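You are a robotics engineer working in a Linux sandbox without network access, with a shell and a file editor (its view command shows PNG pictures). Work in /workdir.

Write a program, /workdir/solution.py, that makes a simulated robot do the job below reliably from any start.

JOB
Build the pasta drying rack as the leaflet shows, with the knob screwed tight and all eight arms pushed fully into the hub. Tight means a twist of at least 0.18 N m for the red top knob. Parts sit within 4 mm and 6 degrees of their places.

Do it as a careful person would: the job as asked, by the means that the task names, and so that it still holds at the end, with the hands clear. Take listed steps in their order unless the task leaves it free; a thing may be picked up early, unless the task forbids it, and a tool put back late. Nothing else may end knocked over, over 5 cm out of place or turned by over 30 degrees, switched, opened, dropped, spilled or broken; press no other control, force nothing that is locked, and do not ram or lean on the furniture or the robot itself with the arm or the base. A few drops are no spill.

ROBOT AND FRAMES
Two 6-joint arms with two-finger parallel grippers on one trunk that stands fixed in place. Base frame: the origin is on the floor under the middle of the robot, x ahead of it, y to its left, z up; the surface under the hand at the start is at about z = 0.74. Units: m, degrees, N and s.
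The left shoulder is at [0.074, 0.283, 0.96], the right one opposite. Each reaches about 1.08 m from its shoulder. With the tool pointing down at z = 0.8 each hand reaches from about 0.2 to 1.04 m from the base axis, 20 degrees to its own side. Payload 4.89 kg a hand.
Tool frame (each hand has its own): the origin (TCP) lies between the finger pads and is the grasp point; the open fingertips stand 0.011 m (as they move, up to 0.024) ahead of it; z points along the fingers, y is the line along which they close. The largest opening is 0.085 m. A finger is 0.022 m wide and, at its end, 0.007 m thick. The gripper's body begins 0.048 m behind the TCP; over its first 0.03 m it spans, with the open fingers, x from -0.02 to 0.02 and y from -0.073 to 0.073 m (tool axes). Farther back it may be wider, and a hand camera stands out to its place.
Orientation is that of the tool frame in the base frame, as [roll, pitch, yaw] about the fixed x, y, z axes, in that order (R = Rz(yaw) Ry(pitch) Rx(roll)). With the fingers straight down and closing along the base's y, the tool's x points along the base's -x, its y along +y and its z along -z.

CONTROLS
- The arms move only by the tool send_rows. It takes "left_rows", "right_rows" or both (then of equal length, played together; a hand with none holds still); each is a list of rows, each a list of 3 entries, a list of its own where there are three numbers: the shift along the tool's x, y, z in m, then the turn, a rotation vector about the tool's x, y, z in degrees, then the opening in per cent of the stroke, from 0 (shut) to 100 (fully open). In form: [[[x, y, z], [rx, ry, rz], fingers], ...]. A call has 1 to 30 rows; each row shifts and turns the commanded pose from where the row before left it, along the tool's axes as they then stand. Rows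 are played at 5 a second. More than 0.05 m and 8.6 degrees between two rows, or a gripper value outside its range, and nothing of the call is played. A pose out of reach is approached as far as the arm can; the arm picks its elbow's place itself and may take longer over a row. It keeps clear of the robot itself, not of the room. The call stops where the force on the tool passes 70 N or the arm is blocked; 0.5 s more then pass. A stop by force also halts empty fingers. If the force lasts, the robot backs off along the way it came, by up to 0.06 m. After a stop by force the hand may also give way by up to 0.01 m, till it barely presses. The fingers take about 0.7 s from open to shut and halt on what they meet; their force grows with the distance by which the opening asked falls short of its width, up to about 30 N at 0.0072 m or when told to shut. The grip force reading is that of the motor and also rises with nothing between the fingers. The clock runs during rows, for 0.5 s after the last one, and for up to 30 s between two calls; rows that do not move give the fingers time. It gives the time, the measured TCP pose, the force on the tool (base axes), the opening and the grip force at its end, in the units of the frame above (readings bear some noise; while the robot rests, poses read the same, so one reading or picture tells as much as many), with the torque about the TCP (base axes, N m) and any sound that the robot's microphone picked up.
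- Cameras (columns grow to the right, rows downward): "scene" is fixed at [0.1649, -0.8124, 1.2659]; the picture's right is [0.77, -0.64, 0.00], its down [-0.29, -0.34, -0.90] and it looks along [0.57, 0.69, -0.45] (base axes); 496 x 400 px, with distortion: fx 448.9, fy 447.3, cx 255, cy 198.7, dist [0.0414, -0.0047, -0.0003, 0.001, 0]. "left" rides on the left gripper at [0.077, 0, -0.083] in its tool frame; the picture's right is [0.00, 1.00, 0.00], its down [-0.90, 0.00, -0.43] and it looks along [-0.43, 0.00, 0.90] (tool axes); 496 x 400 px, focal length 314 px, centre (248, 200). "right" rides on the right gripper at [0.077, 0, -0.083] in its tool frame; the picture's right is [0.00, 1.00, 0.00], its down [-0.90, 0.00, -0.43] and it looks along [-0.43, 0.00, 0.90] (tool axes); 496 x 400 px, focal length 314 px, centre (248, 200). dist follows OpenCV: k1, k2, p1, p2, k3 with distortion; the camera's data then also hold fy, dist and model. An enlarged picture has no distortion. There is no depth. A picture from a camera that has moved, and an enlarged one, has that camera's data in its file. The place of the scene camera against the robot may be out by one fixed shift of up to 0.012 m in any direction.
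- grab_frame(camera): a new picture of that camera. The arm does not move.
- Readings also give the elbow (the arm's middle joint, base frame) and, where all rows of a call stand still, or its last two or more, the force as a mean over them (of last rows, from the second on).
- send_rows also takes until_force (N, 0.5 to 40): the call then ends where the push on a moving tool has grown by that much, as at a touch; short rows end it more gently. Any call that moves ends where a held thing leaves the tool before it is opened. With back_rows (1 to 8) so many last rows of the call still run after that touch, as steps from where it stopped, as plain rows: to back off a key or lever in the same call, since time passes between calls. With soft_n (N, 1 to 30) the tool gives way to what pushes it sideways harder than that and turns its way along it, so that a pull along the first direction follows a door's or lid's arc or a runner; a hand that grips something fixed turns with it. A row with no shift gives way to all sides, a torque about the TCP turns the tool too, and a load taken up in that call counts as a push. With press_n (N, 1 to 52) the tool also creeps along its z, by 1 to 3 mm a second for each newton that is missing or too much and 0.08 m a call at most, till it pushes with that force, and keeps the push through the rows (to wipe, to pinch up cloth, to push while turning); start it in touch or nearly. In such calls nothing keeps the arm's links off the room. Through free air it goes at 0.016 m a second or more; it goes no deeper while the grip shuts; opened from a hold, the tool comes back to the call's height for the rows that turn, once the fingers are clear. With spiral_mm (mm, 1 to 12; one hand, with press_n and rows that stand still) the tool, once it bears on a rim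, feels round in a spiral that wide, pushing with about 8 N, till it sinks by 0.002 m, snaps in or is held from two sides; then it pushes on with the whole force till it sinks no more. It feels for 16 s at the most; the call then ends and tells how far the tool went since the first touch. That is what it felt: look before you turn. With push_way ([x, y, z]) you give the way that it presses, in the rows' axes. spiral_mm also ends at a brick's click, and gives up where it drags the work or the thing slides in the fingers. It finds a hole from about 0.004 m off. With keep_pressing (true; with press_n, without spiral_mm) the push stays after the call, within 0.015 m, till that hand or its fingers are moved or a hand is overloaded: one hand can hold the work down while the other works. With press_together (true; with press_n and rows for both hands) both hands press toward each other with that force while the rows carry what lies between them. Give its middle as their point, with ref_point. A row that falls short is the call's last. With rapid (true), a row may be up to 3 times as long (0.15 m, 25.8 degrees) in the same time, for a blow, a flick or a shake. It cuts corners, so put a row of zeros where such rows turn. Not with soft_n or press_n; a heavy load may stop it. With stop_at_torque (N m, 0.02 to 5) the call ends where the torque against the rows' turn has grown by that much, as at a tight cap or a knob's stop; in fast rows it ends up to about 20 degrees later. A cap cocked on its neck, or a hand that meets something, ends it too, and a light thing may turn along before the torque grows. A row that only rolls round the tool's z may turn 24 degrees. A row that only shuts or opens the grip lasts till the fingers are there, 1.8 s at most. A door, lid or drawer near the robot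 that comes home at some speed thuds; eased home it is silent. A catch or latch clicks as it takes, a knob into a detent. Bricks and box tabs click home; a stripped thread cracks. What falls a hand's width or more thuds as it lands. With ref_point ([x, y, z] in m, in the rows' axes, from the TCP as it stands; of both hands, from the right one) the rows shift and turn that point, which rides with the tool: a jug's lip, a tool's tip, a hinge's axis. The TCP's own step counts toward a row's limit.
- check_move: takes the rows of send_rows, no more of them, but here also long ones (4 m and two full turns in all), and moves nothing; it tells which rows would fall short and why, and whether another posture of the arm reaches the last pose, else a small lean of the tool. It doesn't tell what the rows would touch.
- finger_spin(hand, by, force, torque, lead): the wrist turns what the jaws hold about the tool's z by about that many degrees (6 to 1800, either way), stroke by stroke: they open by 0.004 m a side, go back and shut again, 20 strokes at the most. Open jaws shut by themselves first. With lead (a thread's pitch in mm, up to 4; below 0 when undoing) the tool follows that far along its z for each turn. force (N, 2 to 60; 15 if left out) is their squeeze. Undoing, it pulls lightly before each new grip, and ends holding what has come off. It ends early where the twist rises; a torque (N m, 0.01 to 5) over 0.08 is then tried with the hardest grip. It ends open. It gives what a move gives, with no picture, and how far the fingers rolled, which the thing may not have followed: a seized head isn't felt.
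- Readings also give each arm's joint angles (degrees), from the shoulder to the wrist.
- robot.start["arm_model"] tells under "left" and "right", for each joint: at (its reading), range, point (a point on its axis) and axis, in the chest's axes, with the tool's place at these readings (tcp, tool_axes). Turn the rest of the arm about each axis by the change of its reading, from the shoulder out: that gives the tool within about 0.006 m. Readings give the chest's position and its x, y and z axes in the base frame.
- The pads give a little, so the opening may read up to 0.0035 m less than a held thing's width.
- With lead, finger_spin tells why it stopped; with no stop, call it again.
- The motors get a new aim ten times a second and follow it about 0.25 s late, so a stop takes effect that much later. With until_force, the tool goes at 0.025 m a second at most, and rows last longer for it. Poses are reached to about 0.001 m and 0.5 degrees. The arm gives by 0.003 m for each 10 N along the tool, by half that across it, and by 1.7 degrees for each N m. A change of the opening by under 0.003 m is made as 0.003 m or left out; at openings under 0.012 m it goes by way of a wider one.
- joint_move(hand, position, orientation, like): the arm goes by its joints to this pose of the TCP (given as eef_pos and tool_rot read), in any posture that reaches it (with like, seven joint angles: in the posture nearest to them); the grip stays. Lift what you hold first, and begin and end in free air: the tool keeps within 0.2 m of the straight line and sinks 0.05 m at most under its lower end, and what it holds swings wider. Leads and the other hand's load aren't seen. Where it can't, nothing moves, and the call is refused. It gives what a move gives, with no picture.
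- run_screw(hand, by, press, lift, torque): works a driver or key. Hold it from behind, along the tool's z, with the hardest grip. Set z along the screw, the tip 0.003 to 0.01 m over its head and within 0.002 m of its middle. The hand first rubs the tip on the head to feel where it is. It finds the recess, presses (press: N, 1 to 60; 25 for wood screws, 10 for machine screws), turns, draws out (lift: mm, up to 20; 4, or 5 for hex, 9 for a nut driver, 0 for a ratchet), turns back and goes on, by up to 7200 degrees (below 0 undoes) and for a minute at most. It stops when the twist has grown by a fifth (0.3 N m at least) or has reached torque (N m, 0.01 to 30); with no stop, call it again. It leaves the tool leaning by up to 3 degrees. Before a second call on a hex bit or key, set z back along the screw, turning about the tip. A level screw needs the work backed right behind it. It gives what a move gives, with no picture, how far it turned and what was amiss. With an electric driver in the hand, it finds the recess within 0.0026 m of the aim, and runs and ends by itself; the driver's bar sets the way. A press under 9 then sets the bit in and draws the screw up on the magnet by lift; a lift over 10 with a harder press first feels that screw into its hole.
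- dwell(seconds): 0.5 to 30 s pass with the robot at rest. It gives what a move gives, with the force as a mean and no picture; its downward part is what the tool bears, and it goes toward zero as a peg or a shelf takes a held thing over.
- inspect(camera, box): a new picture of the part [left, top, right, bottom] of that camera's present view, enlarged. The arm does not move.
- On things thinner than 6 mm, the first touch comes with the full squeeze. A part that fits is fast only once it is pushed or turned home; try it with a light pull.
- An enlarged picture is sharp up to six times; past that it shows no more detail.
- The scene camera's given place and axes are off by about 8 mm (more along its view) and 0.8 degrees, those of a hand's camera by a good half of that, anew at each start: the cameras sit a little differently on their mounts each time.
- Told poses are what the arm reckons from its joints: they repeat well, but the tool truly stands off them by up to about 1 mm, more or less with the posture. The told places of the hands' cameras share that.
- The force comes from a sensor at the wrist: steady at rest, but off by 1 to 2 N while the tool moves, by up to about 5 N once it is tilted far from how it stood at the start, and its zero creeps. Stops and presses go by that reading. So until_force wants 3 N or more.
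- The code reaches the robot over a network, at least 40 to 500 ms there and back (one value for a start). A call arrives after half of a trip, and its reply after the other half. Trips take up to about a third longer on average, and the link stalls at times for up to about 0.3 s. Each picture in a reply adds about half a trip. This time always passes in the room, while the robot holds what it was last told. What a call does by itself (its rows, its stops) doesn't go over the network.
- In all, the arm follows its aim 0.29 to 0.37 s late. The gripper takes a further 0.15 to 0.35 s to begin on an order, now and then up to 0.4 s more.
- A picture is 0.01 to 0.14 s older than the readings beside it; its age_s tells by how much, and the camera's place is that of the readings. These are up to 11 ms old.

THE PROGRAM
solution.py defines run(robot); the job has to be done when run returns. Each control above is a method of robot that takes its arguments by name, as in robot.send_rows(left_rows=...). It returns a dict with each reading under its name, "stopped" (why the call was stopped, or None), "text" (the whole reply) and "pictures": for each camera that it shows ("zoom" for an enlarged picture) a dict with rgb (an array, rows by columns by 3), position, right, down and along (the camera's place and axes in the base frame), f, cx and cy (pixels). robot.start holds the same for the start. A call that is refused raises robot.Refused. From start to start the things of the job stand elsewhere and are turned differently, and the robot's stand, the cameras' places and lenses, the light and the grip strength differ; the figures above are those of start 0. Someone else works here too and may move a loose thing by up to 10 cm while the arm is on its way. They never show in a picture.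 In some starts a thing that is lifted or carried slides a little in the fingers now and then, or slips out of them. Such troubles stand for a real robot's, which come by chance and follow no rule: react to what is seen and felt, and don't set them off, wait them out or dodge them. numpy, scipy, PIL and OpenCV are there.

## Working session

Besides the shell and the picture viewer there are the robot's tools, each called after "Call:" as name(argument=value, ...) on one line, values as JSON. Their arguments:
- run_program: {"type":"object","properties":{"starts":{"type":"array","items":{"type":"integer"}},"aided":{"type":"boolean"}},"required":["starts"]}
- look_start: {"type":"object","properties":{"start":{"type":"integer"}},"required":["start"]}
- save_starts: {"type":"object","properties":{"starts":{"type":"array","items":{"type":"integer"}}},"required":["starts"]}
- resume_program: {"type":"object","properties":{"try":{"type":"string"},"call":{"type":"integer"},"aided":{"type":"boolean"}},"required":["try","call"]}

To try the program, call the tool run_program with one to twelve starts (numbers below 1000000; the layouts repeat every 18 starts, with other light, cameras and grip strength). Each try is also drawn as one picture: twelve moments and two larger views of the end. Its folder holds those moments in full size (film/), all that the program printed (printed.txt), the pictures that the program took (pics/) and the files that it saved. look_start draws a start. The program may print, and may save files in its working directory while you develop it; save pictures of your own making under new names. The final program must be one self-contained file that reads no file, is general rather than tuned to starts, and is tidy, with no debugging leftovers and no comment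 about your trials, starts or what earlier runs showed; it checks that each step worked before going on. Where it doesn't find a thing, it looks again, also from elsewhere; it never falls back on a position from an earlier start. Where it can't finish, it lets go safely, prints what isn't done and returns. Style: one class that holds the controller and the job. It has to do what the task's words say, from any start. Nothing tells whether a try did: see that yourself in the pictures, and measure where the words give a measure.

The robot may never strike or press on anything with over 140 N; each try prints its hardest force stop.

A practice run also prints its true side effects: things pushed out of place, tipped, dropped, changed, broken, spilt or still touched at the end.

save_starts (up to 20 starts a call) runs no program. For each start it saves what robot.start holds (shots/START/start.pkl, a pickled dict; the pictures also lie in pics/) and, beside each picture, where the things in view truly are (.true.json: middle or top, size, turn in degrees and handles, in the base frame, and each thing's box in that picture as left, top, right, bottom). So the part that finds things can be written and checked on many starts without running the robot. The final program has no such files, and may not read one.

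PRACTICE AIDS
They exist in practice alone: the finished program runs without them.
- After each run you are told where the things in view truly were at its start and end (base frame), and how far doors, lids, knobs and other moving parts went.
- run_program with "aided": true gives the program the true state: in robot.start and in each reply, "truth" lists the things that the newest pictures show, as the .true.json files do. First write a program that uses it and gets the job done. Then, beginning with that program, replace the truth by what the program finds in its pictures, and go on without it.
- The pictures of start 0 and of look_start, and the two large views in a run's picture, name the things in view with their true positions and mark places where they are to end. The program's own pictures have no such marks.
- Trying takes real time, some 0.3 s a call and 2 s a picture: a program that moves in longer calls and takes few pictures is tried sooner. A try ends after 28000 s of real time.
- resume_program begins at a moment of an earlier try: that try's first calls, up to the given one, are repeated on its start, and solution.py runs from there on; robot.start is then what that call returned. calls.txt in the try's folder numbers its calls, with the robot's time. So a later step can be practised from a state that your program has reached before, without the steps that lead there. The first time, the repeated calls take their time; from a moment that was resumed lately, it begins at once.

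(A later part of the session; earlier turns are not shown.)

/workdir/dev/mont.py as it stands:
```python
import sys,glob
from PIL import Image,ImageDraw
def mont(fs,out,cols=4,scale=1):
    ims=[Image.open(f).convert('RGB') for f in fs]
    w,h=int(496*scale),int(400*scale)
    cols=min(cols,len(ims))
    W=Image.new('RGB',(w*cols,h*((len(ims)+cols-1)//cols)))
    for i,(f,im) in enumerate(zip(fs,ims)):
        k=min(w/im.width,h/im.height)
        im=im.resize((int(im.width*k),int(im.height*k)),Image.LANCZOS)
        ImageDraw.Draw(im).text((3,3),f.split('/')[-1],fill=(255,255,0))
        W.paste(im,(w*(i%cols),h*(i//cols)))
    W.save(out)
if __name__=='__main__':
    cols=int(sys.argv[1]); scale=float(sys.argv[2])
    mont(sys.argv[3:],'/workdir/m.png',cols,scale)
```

```bash
cd /workdir && cat src/e_take.py; sed -n 1,260p src/f_controller.py
```

```text
# ---------------------------------------------------------------- ways to take a part

LOOK_BACK = 0.11

# Where a lying round part can be taken: (place along its axis, width, cost).
STATIONS = {
    "post": [(z / 1000, 0.024, abs(z - 85) / 60) for z in (60, 85, 110, 135, 158)],
    "arm": [(z / 1000, 0.010, abs(z - 80) / 40) for z in (8, 20, 35, 50, 65, 73, 80, 90, 100)] + [(0.123, 0.015, 1.5)],
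    "hub": [(0.014, 0.058, 0)],
    "collar": [(0.006, 0.034, 0)],
    "knob": [(0.015, 0.032, 0)],
}


def upright(thing):
    return abs(thing.at[2, 2]) > 0.7


def pinches(thing):
    """The places where the fingers can close on a thing: (point, direction, width, cost)."""
    axes = thing.at[:3, :3]
    if thing.kind in FEET:
        return [(apply(thing.at, (x / 1000, 0, 0.014)), axes[:, 1], 0.036, abs(abs(x) - 36) / 40)
                for x in (-75, -55, -36, 36, 55, 75)]
    if upright(thing):
        z, width, _ = (0.198, 0.034, 0) if thing.kind == "post" else STATIONS[thing.kind][0]
        return [(apply(thing.at, z * Z), axes @ turn(Z, yaw)[:3, 0], width, 0)
                for yaw in range(0, 180, 45 if thing.kind == "hub" else 15)]
    return [(apply(thing.at, z * Z), unit(np.cross(Z, axes[:, 2])), width, cost)
            for z, width, cost in STATIONS[thing.kind]]


def grips(thing, table_height, tilts, leans=(0,)):
    """Tool poses for taking a thing from above: tilted about the line of closing, leaning about a lying axis."""
    deepest = {"arm": 0.008, "post": 0.012, "collar": 0.0035, "knob": 0.009, "hub": 0.005}.get(thing.kind, 0.007)
    found = []
    for (point, closing, width, cost), side, tilt, lean in product(pinches(thing), (1, -1), tilts, leans):
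        up = Z
        if not upright(thing):
            closing = apply(turn(thing.at[:3, 2], lean), closing)
            up = np.cross(thing.at[:3, 2], closing)
            up = up * np.sign(up[2])
        elif lean:
            continue
        y = side * unit(closing - (closing @ up) * up)
        depth = min(deepest, point[2] - table_height - 0.001 - abs(y[2]) * (width / 2 + 0.011))
        if depth < 0.0015:
            continue
        corner = np.array([-0.011 * np.clip(tilt / 15, -1, 1), 0, fingertip(width)])
        turned_down = pose(point - depth * up, np.c_[np.cross(y, up), y, up]) @ turn(Y, 180 + tilt)
        spare = (0.011 - abs(corner[0])) * abs(np.sin(np.radians(tilt)))
        found.append(Record(tool=shift(spare * up) @ turned_down @ shift(-corner), width=width, tilt=tilt,
                            lean=lean, point=point, cost=cost + abs(tilt) / 40 + abs(lean) / 4))
    return found


def fit_for_work(thing, grip):
    """Whether a part can go from this grip straight to its seat."""
    toward_camera = thing.at[:3, 2] @ grip.tool[:3, 0]
    station = apply(inverse(thing.at), grip.point)[2]
    if thing.kind == "arm":
        return toward_camera > 0 and 0.07 < station < 0.095
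    if thing.kind == "post" and not upright(thing):
        return toward_camera < 0 and station < 0.12
    return thing.at[2, 2] > 0.7


def laid_down(thing, grip):
    """The pose over the origin in which a held part is put down; one that has toppled gets a quarter turn."""
    toppled = thing.kind in ("hub", "collar", "knob") and thing.at[2, 2] < 0.7
    return levelled(thing.kind, turn(grip.tool[:3, 1], -90 * np.sign(grip.tilt) * toppled) @ thing.at)


def right_way_up(kind, at):
    """The hub and the collar are the same either way up."""
    flipped = kind in ("hub", "collar") and at[2, 2] < -0.7
    return at @ about(SHAPES[kind].middle, turn(X, 180)) if flipped else at


def lies_on(upper, lower):
    """Whether one thing lies on another."""
    above, below = skin(upper), skin(lower)
    if above[:, 2].max() < below[:, 2].max() - 0.012 or length(middle(upper) - middle(lower)) > 0.3:
        return False
    over = cKDTree(below[:, :2]).query(above[:, :2], distance_upper_bound=0.002)[0] < 1
    under = cKDTree(above[:, :2]).query(below[:, :2], distance_upper_bound=0.002)[0] < 1
    return over.sum() > 5 and above[over, 2].mean() > below[under, 2].mean() + 0.004


def room_around(things):
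    """For each grid cell, how far it is from the nearest of the things."""
    return ndimage.distance_transform_edt(~footprint(things)) * CELL


def free_spots(thing, flat, room, near):
    """Poses where a part can lie, given its pose over the origin: roomy ones near a point first."""
    places = GRID[::6, ::6][(room[::6, ::6] > 0.02) & (GRID[::6, ::6, 0] < 0.9)]
    found = []
    for yaw in range(-180, 180, 20):
        at = turn(Z, yaw) @ flat
        gaps = room[cells(places[:, None] + apply(at, thing.shape.skin[::25])[:, :2])].min(1)
        costs = 0.08 * length(places - near[:2]) - np.minimum(gaps, 0.04) + abs(yaw) / 40000
        costs[gaps < 0.012] = np.inf
        while np.isfinite(costs).any():
            best = costs.argmin()
            found.append((costs[best], shift(*places[best], near[2]) @ at))
            costs[length(places - places[best]) < 0.06] = np.inf
    return [at for _, at in sorted(found, key=lambda each: each[0])]


# ---------------------------------------------------------------- the controller and the job

TABLE_HEIGHT, SITE_RADIUS = 0.74, 0.128
SIDE = {"left": 1, "right": -1}
PARKED = {"left": tool_down((0.42, 0.36, 1.10)), "right": tool_down((0.42, -0.46, 1.10))}
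SURVEY = {"left": (0.38, 0.09), "right": (-0.48, -0.19)}
FACING = 90.0  # the heading of the hub's hole that takes the next arm
HOLD_TILT, ARM_TILT, POST_TILT = -22, -12, 32
KNOB_TWIST, PROOF_TWIST = 0.28, 0.21
GIVE = 0.0006  # m that the two hands give together for each N between them
PATIENCE = 6  # setbacks in a row before giving up
SIDESTEPS = np.vstack([0 * Z, ring(0.9, 0, 6)[[0, 2, 4, 1, 3, 5]]])  # where a part that meets a rim is tried

# For each part of the stack: the part that it is lined up with, the height over its place at which it meets
# the rack and the one at which it is lined up, the turn after which it looks the same, the tilt of the hand
# that watches, and the forces with which it is eased past an edge.
STACK = {
    "upper foot": Record(onto="lower foot", entry=0.028, hover=0.046, symmetry=180, watch=-30, easing=(6, 10, 14)),
    "post": Record(onto="upper foot", entry=0.027, hover=0.092, symmetry=90, watch=-30, easing=(6, 10, 14, 18)),
    "hub": Record(onto="post", entry=0.052, hover=0.070, symmetry=90, watch=-55, easing=(5, 9)),
    "collar": Record(onto="hub", entry=0.024, hover=0.042, symmetry=15, watch=-55, easing=(4, 6)),
    "knob": Record(onto="hub", entry=0.005, hover=0.023, symmetry=15, watch=-55, easing=(4, 6)),
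}

Setback = RuntimeError  # raised where a step does not go as planned


class RackBuilder:
    """The right hand stacks the parts while the left one watches; then it holds the hub for the arms."""

    def __init__(self, robot):
        self.robot, self.reply = robot, robot.start
        self.aim = {hand: self.tool(hand) for hand in SIDE}
        self.asked = dict.fromkeys(SIDE, STROKE)
        self.held = dict.fromkeys(SIDE)
        self.bracing = dict.fromkeys(SIDE, False)
        self.lens = robot.start["pictures"]
        self.gain = {hand: colour_gain(self.lens[hand]["rgb"]) for hand in SIDE}
        self.mount = {hand: inverse(self.tool(hand)) @ told_pose(self.lens[hand]) for hand in SIDE}
        self.mount_error = dict.fromkeys(SIDE, pose())
        self.table = Record(height=TABLE_HEIGHT, inside=None)
        self.wall = np.zeros((0, 3))
        self.fixtures, self.loose, self.built = [], [], []
        self.rack, self.pivot, self.holding = None, None, None
        self.tight = self.checked = self.informed = self.wary = False
        self.setbacks = 0

    # ------------------------------------------------------------ moving

    def tool(self, hand):
        axes = Rotation.from_euler("xyz", self.reply[hand + "_tool_rot"], degrees=True).as_matrix()
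        return pose(self.reply[hand + "_eef_pos"], axes)

    def opening(self, hand):
        return self.reply[hand + "_opening"]

    def send(self, hand, poses, **options):
        """Plays the poses as rows; says whether the force or torque asked for has stopped them.

        The way down is taken more slowly, and every way is once the robot has run into something.
        """
        poses = [each for start, end in zip([self.aim[hand], *poses], poses) for each in straight(
            start, end, 0.012 if self.wary else 0.024 if end[2, 3] < start[2, 3] - 0.015 else 0.05, 8.5)]
        for first in range(0, len(poses), 30):
            rows, last = [], self.aim[hand]
            for each in poses[first:first + 30]:
                rows.append([apply(inverse(last), each[:3, 3]).tolist(), rotation_vector(last, each).tolist(),
                             100 * self.asked[hand] / STROKE])
                last = each
            self.reply = self.robot.send_rows(**{hand + "_rows": rows}, **options)
            stopped = self.reply["stopped"]
            self.aim[hand] = self.tool(hand) if "press_n" in options else last
            if stopped:
                self.aim = {each: self.tool(each) for each in SIDE}
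            if stopped and "left the tool" in stopped:
                raise Setback(f"the {hand} hand has lost what it held")
            if stopped and (not options or "passed its limit" in stopped):
                self.wary = True
                raise Setback(f"the {hand} hand has run into something")
            if stopped:
                return True
        return False

    def move(self, hand, goal, step=0.045, **options):
        return self.send(hand, straight(self.aim[hand], goal, step), **options)

    def approach(self, hand, goals):
        """Moves through the goals, making up each time for what the arm was off; gives that trim."""
        trim = pose()
        for goal in goals:
            self.move(hand, goal @ trim, step=0.01)
            trim = inverse(self.tool(hand)) @ self.aim[hand]
            self.note("trim", None, (self.tool(hand) - goal)[:3, 3], rotation_vector(goal, self.tool(hand)) / 1000)
        return trim

    def grip(self, hand, opening):
        self.asked[hand] = min(opening, STROKE)
        self.send(hand, [self.aim[hand]])

    def things(self):
        return [*self.fixtures, *self.loose, *self.built]

    def obstacles(self, things, *more):
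        return cKDTree(np.vstack([self.wall, *map(skin, things), *more]))

    def arm_and_load(self, hand, tool):
        load = [apply(tool, skin(self.held[hand]))] if self.held[hand] else []
        return np.vstack([arm_points(hand, tool, self.opening(hand)), *load])

    def clearance(self, hand, tool, opening, around, load=None):
        """The least gap between the arm, with its load, and the obstacles; below zero where it can't be."""
        joints = joints_for(hand, tool, -2)
        heights = hand_heights(tool, opening) - self.table.height
        if joints is None or heights[0] < -0.001:
            return -1.0
        centres, radii = link_balls(hand, joints)
        gaps = [(around.query(centres, distance_upper_bound=0.12)[0] - radii).min(),
                (centres[:, 2] - radii).min() - self.table.height, heights[2:].min()]
        near = around.query_ball_point(apply(tool, (0.01, 0, -0.065)), 0.14)
        if near:
            gaps.append(hand_gaps(tool, opening, around.data[near]).min())
        if load:
            points = apply(tool, skin(load)[::11])
            gaps += [around.query(points, distance_upper_bound=0.06)[0].min() - 0.003,
                     points[:, 2].min() - self.table.height]
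        return min(gaps)

    def route(self, hand, goal, around, margin):
        """A free way to the goal: directly, or else higher up and nearer to the robot."""
        start, opening = self.aim[hand], max(self.asked[hand], self.opening(hand))

        def gap(tool):
            return self.clearance(hand, tool, opening, around, self.held[hand])

        def free(tool, enough, growth):
            return gap(tool) >= min(enough, *(room - 0.002 + growth * length(tool[:3, 3] - end[:3, 3])
                                              for end, room in ends))

        def detour(tool, height, inward):
            back = unit((apply(MIRROR[hand], SHOULDER) - tool[:3, 3]) * (1, 1, 0))
            return shift(max(self.table.height + height - tool[2, 3], 0) * Z + inward * back) @ tool

        ends = [(start, max(gap(start), -0.005)), (goal, gap(goal))]
        if ends[1][1] < margin:
            return None
        for care, (early, late), height in product(((0.02, 0.2), (0.008, 0.03)),
                                                   ((0, 0), (0.12, 0), (0, 0.12), (0.15, 0.15), (0.3, 0.3)),
                                                   (0, 0.14, 0.22, 0.3, 0.38, 0.46, 0.56)):
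            up, over = detour(start, height, early), detour(goal, height, late)
            joints = joints_for(hand, up, -2), joints_for(hand, over)
            if joints[0] is None or joints[1] is None:
                continue
            poses = straight(start, up) if not np.allclose(start, up) else []
            poses += by_joints(hand, *joints) + (straight(over, goal) if not np.allclose(over, goal) else [])
            if all(free(each, *care) for each in poses):
                return poses
        return None

    def reach(self, hand, goals, *reserved, margin=0.003):
        """Goes to the first of the goals that has a free way and gives its number, or None."""
        other = OTHER[hand]
        around = self.obstacles(self.things(), self.arm_and_load(other, self.aim[other]), *reserved)
        for number, goal in enumerate(goals):
            poses = self.route(hand, goal, around, margin)
            if poses:
                self.send(hand, [*poses, goal])
                if length((self.tool(hand) - goal)[:3, 3]) > 0.0025:
                    self.aim[hand] = self.tool(hand)
                    self.move(hand, goal)
                return number
        return None

    def travel(self, hand, goals, *reserved):
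        number = self.reach(hand, goals, *reserved)
        if number is None:
            raise Setback(f"the {hand} hand has no free way")
        if length((self.tool(hand) - goals[number])[:3, 3]) > 0.008:
            raise Setback(f"the {hand} hand fell short of its goal")
        return number

    def release(self, hand):
        """Lets go of the rack, if the hand is bracing it."""
        if self.bracing[hand]:
            self.bracing[hand] = False
            self.grip(hand, self.opening(hand) + 0.02)
            self.move(hand, self.aim[hand] @ shift(-0.07 * Z))

    def park(self, hand):
        self.release(hand)
        if not np.allclose(self.aim[hand], PARKED[hand], atol=0.01):
            self.travel(hand, [PARKED[hand]])

    # ------------------------------------------------------------ looking

    def look(self, hand, points=None):
        """A view from the hand's camera, enlarged on the given points."""
        if points is None:
            picture = self.robot.grab_frame(camera=hand)["pictures"][hand]
        else:
            whole = self.lens[hand]
            size = np.array(whole["rgb"].shape[1::-1])
            camera = Record(at=self.aim[hand] @ self.mount[hand] @ self.mount_error[hand], focus=whole["f"],
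                            centre=np.array([whole["cx"], whole["cy"]]))
            pixels = np.clip(project(camera, points), 0, size)
            half = size / 2 * np.clip(((np.ptp(pixels, axis=0) + 40) / size).max(), 0.3, 1)
            centre = np.clip((pixels.min(0) + pixels.max(0)) / 2, half, size - half)
            box = np.r_[centre - half, centre + half].round().astype(int).tolist()
            picture = self.robot.inspect(camera=hand, box=box)["pictures"]["zoom"]
        view = make_view(picture, self.gain[hand], self.mount[hand], self.mount_error[hand], self.opening(hand))
        view.hand, other = hand, OTHER[hand]
        view.cover.append(Record(shape=hand_shape(self.opening(other)), at=self.aim[other]))
        return view

    def watch(self, hand, spot, distance, tilt, yaws, zoom=None, reserved=()):
        """Views of a place from about these headings, as far as the hand can get there."""
        self.asked[hand], views = STROKE, []
        for yaw in yaws:
            goals = [looking_at(spot, distance + farther, yaw + aside, tilt + steeper)
                     for steeper, farther, aside in product((0, -12, 15, 30), (0, 0.06, 0.12), (0, -15, 15, -30))]
            if self.reach(hand, goals, *reserved, margin=0.018) is not None:
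                views.append(self.look(hand, zoom))
        return views

    def overview(self, hand):
        """Views of the hand's half of the table from above."""
        self.park(OTHER[hand])
        self.asked[hand], views = STROKE, []
        for y in SURVEY[hand]:
            place = np.array([0.67 - 0.02 * (self.setbacks % 3), y, self.table.height + 0.4])
            self.travel(hand, [tool_down(place + offset, tilt=15) for offset in (0, 0.04 * Z, -0.06 * Y, 0.06 * Y)])
            views.append(self.look(hand))
        return views

    def calibrate(self, hand, views):
        """Finds how the hand's camera sits on its mount, by looking at the parts from several sides."""
        marks = []
        for view in views:
            wanted = {"post": 1, "lower foot": 1, "upper foot": 1, "hub": 1, "knob": 1, "arm": 8}
            marks += [mark for mark in search([view], self.table, wanted, [*self.fixtures, *marks], calibrated=False)
                      if mark.match > 0.8 and mark.seen > 20]
        if len(marks) < 2:
            raise Setback(f"the {hand} camera sees too few parts")
        for mark in marks:
            mark.at = shift((self.table.height - skin(mark)[:, 2].min()) * Z) @ mark.at
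        places = np.array([middle(mark) for mark in marks])
        crowding = np.exp(-(length(places[:, None] - places) / 0.15) ** 2).sum(1)
        target = places[(crowding - 12 * length(places[:, :2] - (0.66, 0.2 * SIDE[hand]))).argmax()]
        for distance, yaw, tilt in ((0.26, 100, 40), (0.32, 0, -15), (0.2, 0, 15), (0.26, -100, 40)):
            if self.reach(hand, [looking_at(target, distance, yaw, tilt - less) for less in (0, 15, 30)]) is not None:
                views.append(self.look(hand))
        for reaches in ((0.016, 0.012, 0.008, 0.005, 0.003), (0.003, 0.0015, 0.0008, 0.0005)):
            errors = fit([(mark, lying_freedom(mark, 10, least_rise=2)) for mark in marks], views, reaches,
                         adrift=[views], drift=(8, 0.86))
            self.mount_error[hand] = self.mount_error[hand] @ errors[0]
            marks = [mark for mark in marks if mark.match > 0.6]
            if len(marks) < 2:
                raise Setback(f"the {hand} camera's views do not agree")
        return marks

    def map_room(self, views, height):
```

```bash
cd /workdir && sed -n 261,530p src/f_controller.py; cat dev/harness.py dev/sum.py dev/full.py dev/any.py
```

```text
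        """Finds the table, the leaflet on it and the wall along its left edge."""
        self.table = find_table(views, height)
        edge = GRID[self.table.inside > 0][:, 1].max() + 0.012
        self.wall = np.array([(x, edge, z) for x in np.arange(0.1, 1.3, 0.015) for z in np.arange(0.7, 1.5, 0.015)])
        leaflet = find_leaflet(views, self.table)
        self.fixtures = [leaflet] if leaflet else []

    def take_stock(self):
        """Calibrates both cameras, finds all that is on the table and chooses where the rack is to stand."""
        self.mount_error = dict.fromkeys(SIDE, pose())
        views, heights = [], []
        for hand in SIDE:
            own = self.overview(hand)
            views += own
            self.map_room(views, self.table.height)
            heights += [skin(mark)[:, 2].min() for mark in self.calibrate(hand, own)]
        self.map_room(views, np.percentile(heights, 35))
        self.find_loose(views)
        self.choose_site()

    def missing(self):
        return {kind: count - sum(thing.kind == kind for thing in self.things()) for kind, count in KIT.items()}

    def find_loose(self, views):
        """Finds the tray, the block and the loose parts; looks from more places if any part is missing."""
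        for again in (False, True):
            for hand in SIDE if again else ():
                self.park(OTHER[hand])
                for x, y, yaw in ((0.55, 0.4, 0), (0.88, 0.35, 30), (0.85, 0.05, -30), (0.6, 0.08, -60)):
                    spot = np.array([x, y * SIDE[hand] - 0.07, self.table.height])
                    views = views + self.watch(hand, spot, 0.33, 5, [yaw * SIDE[hand]])
            self.loose = []
            leaflet = [thing for thing in self.fixtures if thing.kind == "leaflet"]
            found = search(views, self.table, dict(self.missing(), tray=1, block=1), [*leaflet, *self.built])
            self.loose = [thing for thing in found if thing.kind in KIT]
            fixtures = {thing.kind: thing for thing in (*self.fixtures, *found) if thing.kind not in KIT}
            self.fixtures = list(fixtures.values())
            self.note("stock", views[0], *found)
            if not any(self.missing().values()):
                break

    def confirm(self, hand, thing, close=False):
        """Measures a thing afresh from where the hand is; says whether it is still there."""
        view, cover = self.look(hand, skin(thing)), without(self.things(), thing)
        if close:
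            seen = part(thing.kind, thing.at)
            fit([(seen, lying_freedom(seen, 2, 1))], [view], (0.003, 0.0015, 0.0006), cover)
        else:
            seen = best_reading(thing, [view], cover, self.table.height)
        self.note("confirm", view, seen)
        if seen.match < 0.55 or seen.seen < 20:
            return False
        thing.at = seen.at
        return True

    def note(self, *args):
        pass

    # ------------------------------------------------------------ picking up and putting down

    def free_grips(self, hand, thing, around, tilts=(0,), leans=(0,), suits=None):
        """The grips on a thing that the hand can make without touching anything else, the best first."""
        free = []
        for grip in grips(thing, self.table.height, tilts, leans):
            if suits and not suits(thing, grip):
                continue
            ends = [joints_for(hand, grip.tool @ shift(-back * Z), 2) for back in (0, LOOK_BACK)]
            if ends[0] is None or ends[1] is None:
                continue
            for spare in (0.024, 0.016, 0.009):
                grip.hand, grip.opening = hand, min(grip.width + spare, STROKE)
                gaps = [self.clearance(hand, grip.tool @ shift(-back * Z), grip.opening, around)
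                        for back in (0, 0.03, 0.07, LOOK_BACK)]
                if min(gaps) > (0.003 if spare > 0.01 else 0.001 - 0.0006 * self.setbacks) and gaps[-1] > 0.008:
                    grip.cost += 60 * (0.024 - spare) + 100 * max(0.012 - min(gaps), 0) + abs(ends[0][5]) / 400
                    free.append(grip)
                    break
        return sorted(free, key=lambda grip: grip.cost)

    def take(self, thing, options):
        """Goes to a thing by one of these grips, looks at it from close by and shuts the fingers on it."""
        first = self.setbacks % len(options)
        for grip in options[first:] + options[:first]:
            hand = grip.hand
            self.asked[hand] = grip.opening
            if self.reach(hand, [grip.tool @ shift(-LOOK_BACK * Z)]) is not None:
                break
        else:
            raise Setback(f"there is no free way to the {thing.kind}")
        axis = thing.at[:3, 2]
        if not self.confirm(hand, thing):
            raise Setback(f"the {thing.kind} is not where it was")
        if angle(thing.at[:3, 2], axis) > 40:
            self.informed = True
            raise Setback(f"the {thing.kind} lies otherwise than it seemed from afar")
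        tool = min((each.tool for each in grips(thing, self.table.height, [grip.tilt], [grip.lean])), default=grip.tool,
                   key=lambda at: length((at - grip.tool)[:3, 3]) + length(rotation_vector(at, grip.tool)) / 500)
        self.move(hand, tool @ shift(-0.04 * Z))
        self.move(hand, tool, until_force=6)
        if length(self.aim[hand][:3, 3] - tool[:3, 3]) > 0.004 or not self.confirm(hand, thing, close=True):
            self.move(hand, tool @ shift(-LOOK_BACK * Z))
            raise Setback(f"the {thing.kind} is not between the fingers")
        self.grip(hand, 0)
        self.loose, self.built = without(self.loose, thing), without(self.built, thing)
        self.held[hand] = Record(kind=thing.kind, shape=thing.shape, at=inverse(self.aim[hand]) @ thing.at,
                                 width=grip.width, origin=thing.at)
        return grip

    def pick(self, thing, options):
        grip = self.take(thing, options)
        self.move(grip.hand, shift(0.055 * Z) @ self.aim[grip.hand], step=0.02)
        self.check_hold(grip.hand)
        return grip

    def holds(self, hand):
        return -0.005 < self.opening(hand) - self.held[hand].width < 0.004

    def check_hold(self, hand):
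        if not self.holds(hand):
            raise Setback(f"the {self.held[hand].kind} is not in the fingers as it should be")

    def let_go(self, hand, spare=0.014, back=0.07):
        """Opens the fingers and draws them back; gives the thing that they held."""
        held, self.held[hand] = self.held[hand], None
        thing = part(held.kind, right_way_up(held.kind, self.aim[hand] @ held.at))
        self.grip(hand, max(held.width, self.opening(hand)) + spare)
        self.move(hand, self.aim[hand] @ shift(-back * Z))
        return thing

    def put_down(self, hand, places):
        """Puts the held thing down at the first of these poses that it can get to."""
        tools = [at @ inverse(self.held[hand].at) for at in places]
        tool = tools[self.travel(hand, [shift(0.055 * Z) @ each for each in tools])]
        self.check_hold(hand)
        self.move(hand, shift(0.025 * Z) @ tool)
        self.move(hand, shift(-0.0005 * Z) @ tool, step=0.003, until_force=4)
        self.loose.append(self.let_go(hand, spare=0.01))
        return self.loose[-1]

    # ------------------------------------------------------------ making room

    def choose_site(self):
        """Chooses a place for the rack that both hands reach and from which little has to be moved."""
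        places = GRID[(abs(GRID - (0.69, -0.13)) < (0.1, 0.16)).all(-1)]
        index = cells(places)
        costs = 8 * length(places - (0.69, -0.13)) + 1000 * np.maximum(SITE_RADIUS - self.table.inside[index], 0)
        for thing in self.things():
            room = room_around([thing])[index]
            if thing.kind not in KIT:
                costs += 1000 * np.maximum((0.19 if thing.kind == "leaflet" else SITE_RADIUS + 0.01) - room, 0)
            elif thing.kind != "lower foot":
                costs += room < SITE_RADIUS + 0.005
        self.rack = shift(*places[costs.argmin()], self.table.height)

    def room_for_rack(self, kind):
        """Points on what the rack, and the hand on it, will take up by the time that a part is fetched."""
        if kind in (*FEET, "post"):
            return np.zeros((0, 3))
        rings = [(radius, 28) for radius in range(10, 115, 10)] + [(30, z) for z in range(28, 305, 8)]
        rings += [(radius, z) for radius in range(35, 160, 10) for z in (234, 250)] if kind == "arm" else []
        points = self.rack[:3, 3] + np.vstack([ring(radius, z, 64) for radius, z in rings])
        if kind == "arm":
            points = np.vstack([points, arm_points("right", self.hub_grip(self.rack, 0), STROKE)])
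        return points

    def working_grips(self, thing, around):
        """The grips from which a part can go to its seat."""
        hand = "left" if thing.kind == "arm" else "right"
        tilt = {"arm": ARM_TILT, "post": POST_TILT}.get(thing.kind, 0)
        return self.free_grips(hand, thing, around, [tilt], suits=fit_for_work)

    def any_grips(self, thing, others):
        """The best grip of each sort on a part, with either hand."""
        around, sorts = self.obstacles(others), {}
        for leans in ((0,), (-25, -9, 9, 25)):
            for hand in SIDE:
                for grip in self.free_grips(hand, thing, around, (0, -20, 20, -33, 35, 57), leans):
                    sorts.setdefault((hand, grip.tilt, grip.lean, grip.tool[:3, 0] @ thing.at[:3, 2] > 0), grip)
            if len(sorts) > 3:
                break
        return sorted(sorts.values(), key=lambda grip: grip.cost)

    def burden(self, thing):
        return [other for other in without(self.loose, thing) if lies_on(other, thing)]

    def spots(self, thing, flat):
        """Free places on the table for a part, beside the rack and on the side of the hand that will fetch it."""
        room = np.minimum.reduce([room_around(without(self.things(), thing)), self.table.inside - 0.03,
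                                  length(GRID - self.rack[:2, 3]) - SITE_RADIUS])
        return free_spots(thing, flat, room, self.rack[:3, 3] + (0.36 if thing.kind == "arm" else -0.28) * Y)

    def better_places(self, thing, grip):
        """A few poses to which this grip can bring a part, and at which it is ready for its turn."""
        others = without(self.things(), thing)
        flat, held = laid_down(thing, grip), inverse(thing.at) @ grip.tool
        if right_way_up(thing.kind, flat)[2, 2] < -0.7:
            return []
        now, later = self.obstacles(others), self.obstacles(others, self.room_for_rack(thing.kind))
        toppled = thing.kind not in ("arm", "post") and abs(flat[2, 2]) < 0.7
        found, failed = [], 0
        for at in self.spots(thing, flat):
            low = shift(max(0.006, self.table.height - hand_heights(at @ held, grip.width)[0]) * Z) @ at @ held
            tools = [low, low @ shift(-0.07 * Z), shift(0.055 * Z) @ at @ held]
            if all(joints_for(grip.hand, tool, 4) is not None for tool in tools) and all(
                    self.clearance(grip.hand, tool, grip.width + 0.01, now) > 0.008 for tool in tools):
                there = part(thing.kind, right_way_up(thing.kind, at))
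                if toppled or any(each.cost < 1.6 for each in self.working_grips(there, later)):
                    found.append(at)
                else:
                    failed += 1
            if len(found) == 3 or failed > (30 if found else 400):
                break
        return found

    def put_aside(self, thing, tried=()):
        """Moves a part to a better place, or first another one that hinders that; says whether it found a way."""
        hinderers, others = self.burden(thing), without(self.things(), thing)
        options = [] if hinderers else self.any_grips(thing, others)
        for grip in sorted(options[self.setbacks:] + options[:self.setbacks],
                           key=lambda grip: -round(right_way_up(thing.kind, laid_down(thing, grip))[2, 2])):
            places = self.better_places(thing, grip)
            if places:
                self.release(grip.hand)
                self.park(OTHER[grip.hand])
                before = thing.at
                self.pick(thing, [grip])
                self.put_down(grip.hand, [at @ turn(Z, rotation_vector(before, thing.at)[2]) for at in places])
                return True
        if not hinderers and not options:
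            own = cKDTree(skin(thing))
            nearest = sorted(without(self.loose, thing), key=lambda other: own.query(skin(other))[0].min())
            hinderers = next((nearest[:count] for count in (1, 2, 3)
                              if self.any_grips(thing, without(others, *nearest[:count]))), [])
        return any(self.put_aside(other, (*tried, thing)) for other in without(hinderers, *tried))

    def clear_site(self):
        """Moves away what lies where the rack turns, and what could not be taken later on."""
        def on_site(thing):
            return thing.kind != "lower foot" and length(skin(thing)[:, :2] - self.rack[:2, 3]).min() < SITE_RADIUS

        def awkward(thing):
            around = self.obstacles(self.fixtures, self.room_for_rack(thing.kind))
            return on_site(thing) or not self.working_grips(thing, around)

        for _ in range(len(self.loose)):
            if not any(map(self.put_aside, filter(awkward, self.loose))):
                break
        if any(map(on_site, self.loose)):
            raise Setback("the rack's place can't be cleared")

    def choose(self, kind):
        """A loose part of this kind and the grips for it; what hinders is moved first."""
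        for _ in range(5):
            things = sorted((thing for thing in self.loose if thing.kind == kind),
                            key=lambda thing: length(middle(thing) - self.rack[:3, 3]))
            for thing in things:
                around = self.obstacles(without(self.things(), thing), self.room_for_rack(kind))
                options = [] if self.burden(thing) else self.working_grips(thing, around)
                if options:
                    return thing, options
            if not any(map(self.put_aside, things)):
                break
        raise Setback(f"no {kind} can be taken" if things else f"no {kind} is to be seen")

import time, traceback
LOG=[None]
def log(*a):
    if LOG[0] is None: LOG[0]=open('log.txt','a')
    print(*a,file=LOG[0],flush=True)
class Tap:
    """Counts and logs calls (development only)."""
    def __init__(s,robot,n=0): s._r=robot; s.start=robot.start; s.Refused=robot.Refused; s.n=n; s.truth=robot.start.get('truth'); s.t=robot.start.get('time_s',0)
    def __getattr__(s,name):
        f=getattr(s._r,name)
        def call(**k):
            r=f(**k); s.n+=1; s.t=r.get('time_s',s.t)
            if r.get('truth'): s.truth=r['truth']
            if name not in('grab_frame','inspect'):
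                h='left' if 'left_rows' in k or k.get('hand')=='left' else 'right'
                extra={a:b for a,b in k.items() if not a.endswith('_rows') and a!='push_way'}
                log(f"    [{s.n}] t={s.t} {h[0].upper()}{len(k.get(h+'_rows',[]))}",(np.array(r[h+'_eef_pos'])*1000).round().astype(int),'F',np.round(r[h+'_wrist_force']).astype(int),f"o={r[h+'_opening']*1000:.1f}",extra or '',brief(r))
            return r
        return call
def brief(r):
    t=[l for l in r['text'].split('\n') if l.strip() and not l.startswith(('left_','right_','chest','time_s','left joints','right joints'))]
    return ' | '.join(t)[:300]
def off_truth(thing,truth):
    c=[(length(middle(thing)-q['centre']),q) for q in truth or [] if NAMES.get(q['name'],'').split()[-1:]==thing.kind.split()[-1:]]
    if not c: return ''
    q=min(c,key=lambda a:a[0])[1]; m=apply(thing.at,0.1126*Z) if thing.kind=='post' else middle(thing)
    r=f" roll{(heading(thing.at[:3,0])-q['yaw']+45)%90-45:.1f}" if thing.kind=='post' and upright(thing) else ''
    return ' err'+str(((m-q['centre'])*1000).round(1))+r
class Dev(RackBuilder):
    shots=0; saving=True; stop_after=None; steps_done=0
    def note(s,name,view,*things):
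        s.shots+=1
        parts=[t for t in things if hasattr(t,'kind')]
        log(f'  [{s.robot.n}] {name}',getattr(view,'hand',''),' '.join((f"{t.kind}:{getattr(t,'match',0):.2f}/{getattr(t,'seen',0)}"+(off_truth(t,s.robot.truth) if name!='stock' else '')) if hasattr(t,'kind') else str(np.round(np.array(t)*(1000 if np.abs(t).max()<0.2 else 1),1)) if isinstance(t,(float,np.ndarray,list)) else str(t) for t in things))
        if view is not None and s.saving:
            save(f'v{s.robot.n:03d}_{s.shots%10}{name}.jpg',overlay(view,parts,2,cover=[t for t in s.things() if not any(length(middle(t)-middle(u))<0.01 for u in parts)]))
        if name=='done':
            s.steps_done+=1; s.checkpoint(str(s.robot.n))
            if s.stop_after and s.stop_after in things[0]: raise KeyboardInterrupt
    def take_stock(s):
        super().take_stock(); s.checkpoint('stock'); log('  site',s.rack[:3,3].round(3),'table',s.table.height,s.missing())
        if s.stop_after=='stock': raise KeyboardInterrupt
    def put_aside(s,thing,tried=()):
        log('  aside',thing.kind,middle(thing).round(3)); return super().put_aside(thing,tried)
    cap=10**9
    def free_hands(s):
        log('  FREE HANDS')
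        if s.robot.n>s.cap: raise KeyboardInterrupt
        super().free_hands()
    def checkpoint(s,name):
        d={k:v for k,v in s.__dict__.items() if k not in('robot',)}
        pickle.dump((s.robot.n,d),open(f'ck_{name}.pkl','wb')); log('CHECKPOINT',name,'call',s.robot.n,'t',s.reply['time_s'])
    @classmethod
    def restore(cls,robot,path):
        n,d=pickle.load(open(path,'rb')); s=cls.__new__(cls); s.holding=None; s.checked=False; s.informed=False; s.wary=False; s.__dict__.update(d); s.robot=Tap(robot,n); s.stop_after=None
        if 'mount' not in d: s.mount={h:inverse(s.tool(h))@told_pose(s.robot.grab_frame(camera=h)['pictures'][h]) if robot.start else MOUNT for h in SIDE}
        return s
    def look(s,h,points=None):
        v=super().look(h,points); d=inverse(s.tool(h))@v.tool
        log('    look',h,fmt(d)); return v
    def go(s,stop_after=None):
        s.stop_after=stop_after
        try: s.build()
        except KeyboardInterrupt: print('stopped after',stop_after,'t',s.robot.t); return
        except Exception: print('\n'.join(l[:150] for l in traceback.format_exc().split('\n') if '^^' not in l)[-700:]); log(traceback.format_exc()); return
        s.finish(); print('t',s.robot.t,'calls',s.robot.n)
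_print=print
def print(*a,**k):
    _print(*a,**k)
    if 'file' not in k: log('PRINT',*a)
def dv(t): return (np.sqrt(np.diag(t.doubt))*[1e3,1e3,1e3,57,57,57]).round(2)
def checkpoint_for(robot,pattern='*'):
    import glob
    t=robot.start['time_s']; best=None
    for f in sorted(glob.glob(f'/workdir/runs/{pattern}/log.txt')):
        for l in open(f):
            if l.startswith('CHECKPOINT') and abs(float(l.split()[-1])-t)<1.5:
                p=f.replace('log.txt',f'ck_{l.split()[1]}.pkl'); d=pickle.load(open(p,'rb'))[1]['reply']
                if length(np.subtract(d['left_eef_pos'],robot.start['left_eef_pos']))<0.002: best=p
    return best
import sys,glob,re,numpy as np
for d in sorted(glob.glob(f'/workdir/runs/{sys.argv[1]}_*'),key=lambda d:int(d.split('start')[1])):
    L=open(d+'/log.txt').read().split('\n')
    f=lambda key:[l for l in L if re.match(r'  \[\d+\] '+key+' ',l)]
    F=lambda l:float(l.split('[')[-1].strip('] ').split()[1])
    print(d.split('_')[1],'entered',[round(float(l.split()[2]),1) for l in f('entered')],'end',[round(F(l)) for l in f('pushed')],'out',[round(float(l.split()[2])) for l in f('out')])
    print('    judge',' '.join(l.split()[-1] for l in f('judge')),'| lowered',' '.join(l.split()[-1] for l in f('lowered')),'| pressed',len(f('pressed')),'| aside',len([l for l in L if l.startswith('  aside')]))
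def run(robot):
    Dev(Tap(robot)).go()
def run(robot):
    if robot.start['time_s']<0.01: return Dev(Tap(robot)).go()
    Dev.restore(robot,checkpoint_for(robot,'0[3-9]*')).go()
```

```bash
cd /workdir && ls runs | tail -12; grep -n "seated\|PRINT\|rack \|judge" runs/047_start70/log.txt | sed -n 1,90p | cut -c1-170; ls runs/047_start70/v65*
```

```text
047_start62
047_start63
047_start64
047_start65
047_start66
047_start67
047_start68
047_start69
047_start70
047_start71
048_start64
049_start63
41:PRINT Setback: the right hand has lost what it held.
189:  [146] judge  upper foot:0.98/633 err[-0.5  0.5 -0.8] -0.0
441:PRINT Setback: the post does not go home.
461:  [297] rack right rack:0.77/539
466:  [301] rack right rack:0.82/1198
467:  [301] seated right post:0.11/549 err[ 21.3 280.8 142.2]
501:  [322] judge  post:0.67/479 err[-1.2  1.1 -1.2] 0.6
537:  [344] judge  hub:0.92/315 err[-1.2  0.2 -1.2] 0.0
577:  [368] judge  collar:0.91/162 err[-1.2  0.1 -0.7] 0.2
643:  [405] judge  knob:0.73/164 err[-0.9  0.5 -1.7] 0.0
691:PRINT Setback: the left hand has lost what it held.
707:  [455] rack right rack:0.82/637
712:  [459] rack right rack:0.85/1113
713:  [459] seated right ball:0.03/66
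714:  [459] seated right ball:0.04/71
715:  [459] seated right ball:0.09/44
716:  [459] seated right ball:0.02/56
717:  [459] seated right ball:0.17/41
718:  [459] seated right ball:0.00/58
719:  [459] seated right ball:0.10/31
720:  [459] seated right ball:0.00/36
799:  [517] seated left ball:0.98/45
800:  [517] judge  arm:0.00/0 err[-1.  -1.8 -0.6] 2.8
826:  [538] seated left ball:1.00/46
827:  [538] judge  arm:0.00/0 err[-1.2 -1.6 -1.4] 0.4
873:  [569] seated left ball:1.00/47
874:  [569] judge  arm:0.00/0 err[-0.8 -1.  -0.3] 13.2
904:  [592] seated left ball:0.78/45
905:  [592] judge  arm:0.00/0 err[-1.6 -0.1  3.1] 2.0
915:PRINT Setback: the left hand has lost what it held.
931:  [614] rack right rack:0.81/838
936:  [618] rack right rack:0.86/1638
937:  [618] seated right ball:0.00/75
938:  [618] seated right ball:0.12/43
939:  [618] seated right ball:0.00/81
940:  [618] seated right ball:0.00/39
941:  [618] seated right ball:0.00/53
942:  [618] seated right ball:0.10/31
968:PRINT Setback: the left hand has lost what it held.
984:  [652] rack right rack:0.80/725
989:  [656] rack right rack:0.70/1444
990:  [656] seated right ball:0.80/30
991:  [656] judge  arm:0.00/0 err[-1.6  0.6 -1.9] 0.1
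992:  [656] seated right ball:0.75/36
993:  [656] judge  arm:0.00/0 err[-1.2 -0.2 -1.2] -0.5
994:  [656] seated right ball:0.00/33
995:  [656] seated right ball:0.00/71
996:  [656] seated right ball:0.07/42
997:  [656] seated right ball:0.00/76
1043:  [687] seated left ball:1.00/46
1044:  [687] judge  arm:0.00/0 err[-1.4 -1.  -0.7] -0.0
1089:  [717] seated left ball:1.00/45
1090:  [717] judge  arm:0.00/0 err[-1.9 -0.9 -0.5] 0.3
1107:PRINT Setback: the arm is not between the fingers.
1121:  [741] rack right rack:0.57/1117
1126:  [745] rack right rack:0.62/2352
1127:  [745] seated right ball:0.00/56
1128:  [745] seated right ball:0.00/74
1191:  [790] seated left ball:1.00/45
1192:  [790] judge  arm:0.00/0 err[-1.2 -1.1 -0.6] -0.1
1209:PRINT Setback: the arm is not between the fingers.
1224:  [815] rack right rack:0.61/1237
1229:  [819] rack right rack:0.64/2664
1230:  [819] seated right ball:0.00/59
1277:  [851] seated left ball:1.00/46
1278:  [851] judge  arm:0.00/0 err[-1.1 -0.6 -0.2] 0.4
1288:  [858] rack right rack:0.69/1560
1289:  [858] seated right ball:0.00/27
1290:  [858] seated right ball:0.20/20
1291:  [858] seated right ball:0.88/34
1292:  [858] judge  arm:0.00/0 err[-1.3 -0.  -1.6] 0.8
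1293:  [858] seated right ball:0.82/17
1294:  [858] judge  arm:0.00/0 err[-0.9  0.1 -1.2] 0.2
1295:  [858] seated right ball:0.84/37
1296:  [858] judge  arm:0.00/0 err[-1.1  0.4 -2.3] 0.4
1297:  [858] seated right ball:0.77/30
1298:  [858] judge  arm:0.00/0 err[-1.6  0.4 -1.9] -0.5
1299:  [858] seated right ball:0.76/29
1300:  [858] judge  arm:0.00/0 err[-2.  -0.3 -1.2] -0.7
1301:  [858] seated right ball:0.82/33
1302:  [858] judge  arm:0.00/0 err[-0.9  0.  -1.6] 0.7
1303:  [858] done  look the rack over
1320:  [871] seated left ball:0.00/46
1321:PRINT Setback: the arm is not to be seen in the hub.
1336:  [884] rack right rack:0.76/1120
1341:  [888] rack right rack:0.81/2370
1342:  [888] seated right ball:0.00/56
1343:  [888] seated right ball:0.00/72
1389:  [919] seated left ball:1.00/45
1390:  [919] judge  arm:0.00/0 err[-1.4 -1.8 -0.9] -0.1
runs/047_start70/v652_4rack.jpg
runs/047_start70/v656_0seated.jpg
runs/047_start70/v656_1seated.jpg
runs/047_start70/v656_2seated.jpg
runs/047_start70/v656_3seated.jpg
runs/047_start70/v656_4stock.jpg
runs/047_start70/v656_5rack.jpg
runs/047_start70/v656_6seated.jpg
runs/047_start70/v656_8seated.jpg
runs/047_start70/v658_5measure.jpg
```

```bash
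cd /workdir && sed -n 872,990p runs/047_start70/log.txt | cut -c1-230
```

```text
  [569] measure left hub:0.94/71 err[-1.3 -1.3  0.5]
  [569] seated left ball:1.00/47
  [569] judge  arm:0.00/0 err[-0.8 -1.  -0.3] 13.2
    [570] t=1257.8 L7 [710  47 989] F [ 0 -1  0] o=3.1  
    [571] t=1259.1 R1 [ 712 -165 1006] F [ 0  0 -1] o=78.4  
    [572] t=1260.2 R2 [ 712 -192 1071] F [ 0  0 -1] o=78.4  
    [573] t=1263.8 R14 [ 711 -159 1060] F [ 0 -1  0] o=78.4  
    [574] t=1266.5 R4 [ 711 -160 1009] F [-1  0  0] o=78.4 {'until_force': 6} 
    [575] t=1268.6 R1 [ 711 -160 1010] F [0 0 0] o=58.0  
    [576] t=1272.7 L17 [711   7 987] F [ 0 24  0] o=2.5  
  [576] pressed  13.2 19.2 [ 0.  23.6  0. ] [ 0.1 -0.   0.2]
    [577] t=1273.8 L2 [712   0 988] F [ 0 20  0] o=2.5  
  [577] pressed  13.2 24.0 [-0.5 20.1 -0.4] [ 0.1 -0.   0.2]
    [578] t=1275.1 L3 [712  -3 988] F [ 0 29  0] o=2.5  
  [578] pressed  13.2 30.9 [-0.2 28.6  0.4] [ 0.1 -0.   0.2]
    [579] t=1276.0 L1 [712  -5 987] F [ 0 31  0] o=2.5  
  [579] pressed  13.2 32.7 [-0.3 31.2  0. ] [ 0.1 -0.   0.2]
    [580] t=1278.1 L6 [709  17 989] F [-1  0 -1] o=3.1  
    [581] t=1279.0 L1 [709  47 989] F [0 0 0] o=3.1  
    [582] t=1280.3 R1 [ 711 -160 1009] F [-1  0 -1] o=78.4  
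    [583] t=1281.5 R2 [ 711 -160 1080] F [ 0  0 -1] o=78.4  
    [584] t=1285.0 L14 [ 420  361 1102] F [ 0 -1 -1] o=3.1  
    [585] t=1288.5 R14 [ 711 -166 1078] F [ 0 -1  0] o=81.5  
    look right [-0.7  0.2 -0.1] [ 0.1   0.02 -0.03]
  [586] measure right hub:0.97/266 err[-1.   0.5 -0.9]
    [587] t=1289.8 R2 [ 714 -168 1032] F [0 0 0] o=81.5  
    [588] t=1291.5 R2 [ 715 -168 1007] F [ 1  0 -1] o=81.5 {'until_force': 6} 
    [589] t=1293.4 R1 [ 715 -168 1007] F [0 0 0] o=58.0  
    [590] t=1295.8 R8 [ 715 -168 1007] F [ 0  0 -1] o=58.0  
    [591] t=1299.7 L16 [ 713  -58 1076] F [ 0 -1  0] o=85.1  
    look left [-0.7 -0.8  0.1] [-0.    0.09 -0.04]
  [592] measure left hub:0.90/72 err[-1.7 -1.1  0.4]
  [592] seated left ball:0.78/45
  [592] judge  arm:0.00/0 err[-1.6 -0.1  3.1] 2.0
    [593] t=1302.1 L7 [710  32 997] F [ 0 -1  0] o=4.5  
    [594] t=1303.4 R1 [ 715 -168 1007] F [ 1  0 -1] o=78.4  
    [595] t=1304.5 R2 [ 714 -195 1072] F [ 0  0 -2] o=78.4  
    [596] t=1308.1 R14 [ 714 -163 1060] F [ 0 -1 -1] o=78.4  
    [597] t=1310.8 R4 [ 714 -163 1009] F [0 0 0] o=78.4 {'until_force': 6} 
    [598] t=1313.0 R1 [ 714 -163 1010] F [0 0 0] o=58.5  
    [599] t=1317.8 L20 [712 -14 995] F [ 0 37  0] o=5.3  
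  [599] pressed  2.0 30.0 [-0.1 37.   0. ] [ 0.1 -0.   0.2]
    [600] t=1319.7 L3 [713 -19 994] F [0 2 0] o=4.5  stopped in row 3 (right hand): the held thing left the tool; the commanded pose is now the measured one
PRINT Setback: the left hand has lost what it held.
  FREE HANDS
    [601] t=1321.9 R1 [ 715 -180 1010] F [ 0  0 -1] o=78.4  
    [602] t=1323.0 R2 [ 715 -175 1080] F [ 0  0 -1] o=78.4  
    [603] t=1326.3 R13 [ 419 -459 1098] F [ 0  0 -1] o=78.4  
    [604] t=1327.2 R1 [ 420 -460 1099] F [ 0  0 -1] o=78.4  
    [605] t=1330.3 L12 [ 651  380 1135] F [ 0 -1  0] o=85.1  
    [606] t=1331.2 L1 [ 650  380 1140] F [0 0 0] o=85.1  
    look left [-0.2 -0.2  0.1] [-0.03  0.01 -0.07]
    [608] t=1333.7 L8 [ 649   90 1139] F [0 0 0] o=85.1  
    look left [-0.3 -0.2  0.3] [ 0.08  0.02 -0.03]
    [610] t=1337.0 L12 [ 420  361 1101] F [0 0 0] o=85.1  
    [611] t=1339.5 R8 [ 650 -479 1138] F [ 0  0 -1] o=85.1  
    look right [-0.6  0.   0.2] [-0.01  0.01  0.01]
    [613] t=1341.9 R8 [ 649 -189 1138] F [-1  0 -1] o=85.1  
    look right [-0.5 -0.   0. ] [-0.05  0.03 -0.06]
  [614] rack right rack:0.81/838
    [615] t=1354.0 R6 [ 650 -188 1202] F [-1  0 -1] o=85.1  
    look right [ 0.5 -0.1 -0.5] [-0.05 -0.01 -0.05]
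    [617] t=1357.7 R14 [ 701 -261 1202] F [-1  0 -1] o=85.1  
    look right [-0.7  0.4  0. ] [ 0.06  0.04 -0.03]
  [618] rack right rack:0.86/1638
  [618] seated right ball:0.00/75
  [618] seated right ball:0.12/43
  [618] seated right ball:0.00/81
  [618] seated right ball:0.00/39
  [618] seated right ball:0.00/53
  [618] seated right ball:0.10/31
  [618] stock left tray:0.46/626 block:0.91/121 arm:1.00/166 arm:0.95/208 arm:0.99/177 arm:0.98/172 arm:0.98/173 arm:0.98/166
    [619] t=1366.8 R9 [ 713 -206 1075] F [ 0  0 -1] o=80.4  
    look right [-0.7 -0.1 -0.1] [ 0.08  0.   -0.07]
  [620] measure right hub:1.00/266 err[-0.3  0.6 -1.2]
    [621] t=1368.1 R2 [ 713 -208 1031] F [0 0 0] o=80.4  
    [622] t=1369.8 R2 [ 713 -207 1006] F [ 1 -1  0] o=80.4 {'until_force': 6} 
    [623] t=1371.8 R1 [ 713 -207 1006] F [ 0 -1  0] o=58.0  
    [624] t=1374.1 R8 [ 713 -207 1006] F [ 1  0 -1] o=58.0  
    [625] t=1375.6 R1 [ 713 -207 1006] F [ 1 -1  0] o=80.4  
    [626] t=1377.7 R7 [ 718 -205 1014] F [ 0 -1 -1] o=80.4  
    [627] t=1378.8 R1 [ 719 -205 1006] F [ 0 -1 -1] o=80.4 {'until_force': 6} 
    [628] t=1380.9 R1 [ 719 -205 1006] F [0 0 0] o=58.0  
    [629] t=1383.2 R8 [ 713 -207 1006] F [ 0  0 -1] o=58.0  
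    [630] t=1387.5 L18 [ 712  -98 1076] F [0 0 0] o=85.1  
    look left [-0.7 -0.5  0.1] [0.02 0.04 0.01]
  [631] measure left hub:0.98/208 err[-1.7 -0.5  0.7]
    [632] t=1394.1 L28 [601 174 875] F [ 0 -1  0] o=34.4  
    look left [-0.9  0.4  0.1] [0.04 0.07 0.02]
  [633] confirm left arm:1.00/247 err[-0.5 -0.8  0.6]
    [634] t=1395.8 L4 [594 184 806] F [0 0 0] o=34.4  
    [635] t=1398.1 L2 [589 191 766] F [0 0 0] o=34.4 {'until_force': 6} 
    look left [-0.8  0.5  0.2] [ 0.1   0.05 -0.  ]
  [636] confirm left arm:1.00/277 err[-0.9 -0.6  1. ]
    [637] t=1399.7 L1 [589 191 767] F [0 0 1] o=10.1  
    [638] t=1401.0 L3 [589 191 822] F [ 0 -1  0] o=0.0  stopped in row 3 (left hand): the held thing left the tool; the commanded pose is now the measured one
PRINT Setback: the left hand has lost what it held.
  FREE HANDS
    [639] t=1401.9 L1 [589 191 822] F [0 0 0] o=0.0  
    [640] t=1402.8 L1 [592 186 852] F [0 0 0] o=0.0  
    [641] t=1404.1 R1 [ 714 -207 1006] F [0 0 0] o=78.4  
    [642] t=1405.2 R2 [ 713 -234 1071] F [ 0  0 -1] o=78.4  
    [643] t=1408.6 R13 [ 419 -460 1100] F [ 0 -1 -1] o=78.4  
    [644] t=1413.4 L20 [ 630  379 1140] F [ 0 -1  0] o=85.1  
    look left [-0.2 -0.5  0.3] [ 0.07  0.04 -0.01]
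    [646] t=1415.8 L8 [ 629   90 1139] F [ 0 -1  0] o=85.1  
    look left [-0.5 -0.   0.3] [ 0.09  0.02 -0.05]
    [648] t=1419.1 L12 [ 420  359 1100] F [0 0 0] o=85.1  
    [649] t=1421.3 R7 [ 630 -480 1138] F [-1  0 -1] o=85.1  
    look right [-0.2 -0.1 -0.2] [-0.03 -0.08  0.01]
    [651] t=1423.7 R8 [ 629 -190 1139] F [-1 -1 -1] o=85.1  
    look right [-0.8 -0.1 -0.1] [-0.02 -0.01 -0.08]
  [652] rack right rack:0.80/725
    [653] t=1436.2 R5 [ 651 -189 1203] F [ 0 -1  0] o=85.1  
    look right [ 0.2 -0.2 -0.2] [-0.02 -0.03 -0.09]
    [655] t=1439.8 R14 [ 703 -262 1202] F [ 0  0 -1] o=85.1  
    look right [-0.7  0.4 -0.5] [ 0.05 -0.03 -0.05]
  [656] rack right rack:0.70/1444
  [656] seated right ball:0.80/30
```

```bash
cd /workdir && ls runs/047_start70/ | grep -E "v(59|61|62|63|65)" | tr '\n' ' '; python3 dev/mont.py 3 0.5 runs/047_start70/v592_*seated.jpg runs/047_start70/v614_*rack.jpg runs/047_start70/v618_*rack.jpg runs/047_start70/v652_4rack.jpg runs/047_start70/v656_5rack.jpg runs/047_start70/v658_5measure.jpg
```

```text
v592_7measure.jpg v592_8seated.jpg v614_1rack.jpg v618_2rack.jpg v618_3seated.jpg v618_4seated.jpg v618_5seated.jpg v618_6seated.jpg v618_7seated.jpg v618_8seated.jpg v618_9stock.jpg v620_0measure.jpg v631_1measure.jpg v633_2confirm.jpg v636_3confirm.jpg v652_4rack.jpg v656_0seated.jpg v656_1seated.jpg v656_2seated.jpg v656_3seated.jpg v656_4stock.jpg v656_5rack.jpg v656_6seated.jpg v656_8seated.jpg v658_5measure.jpg 
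```

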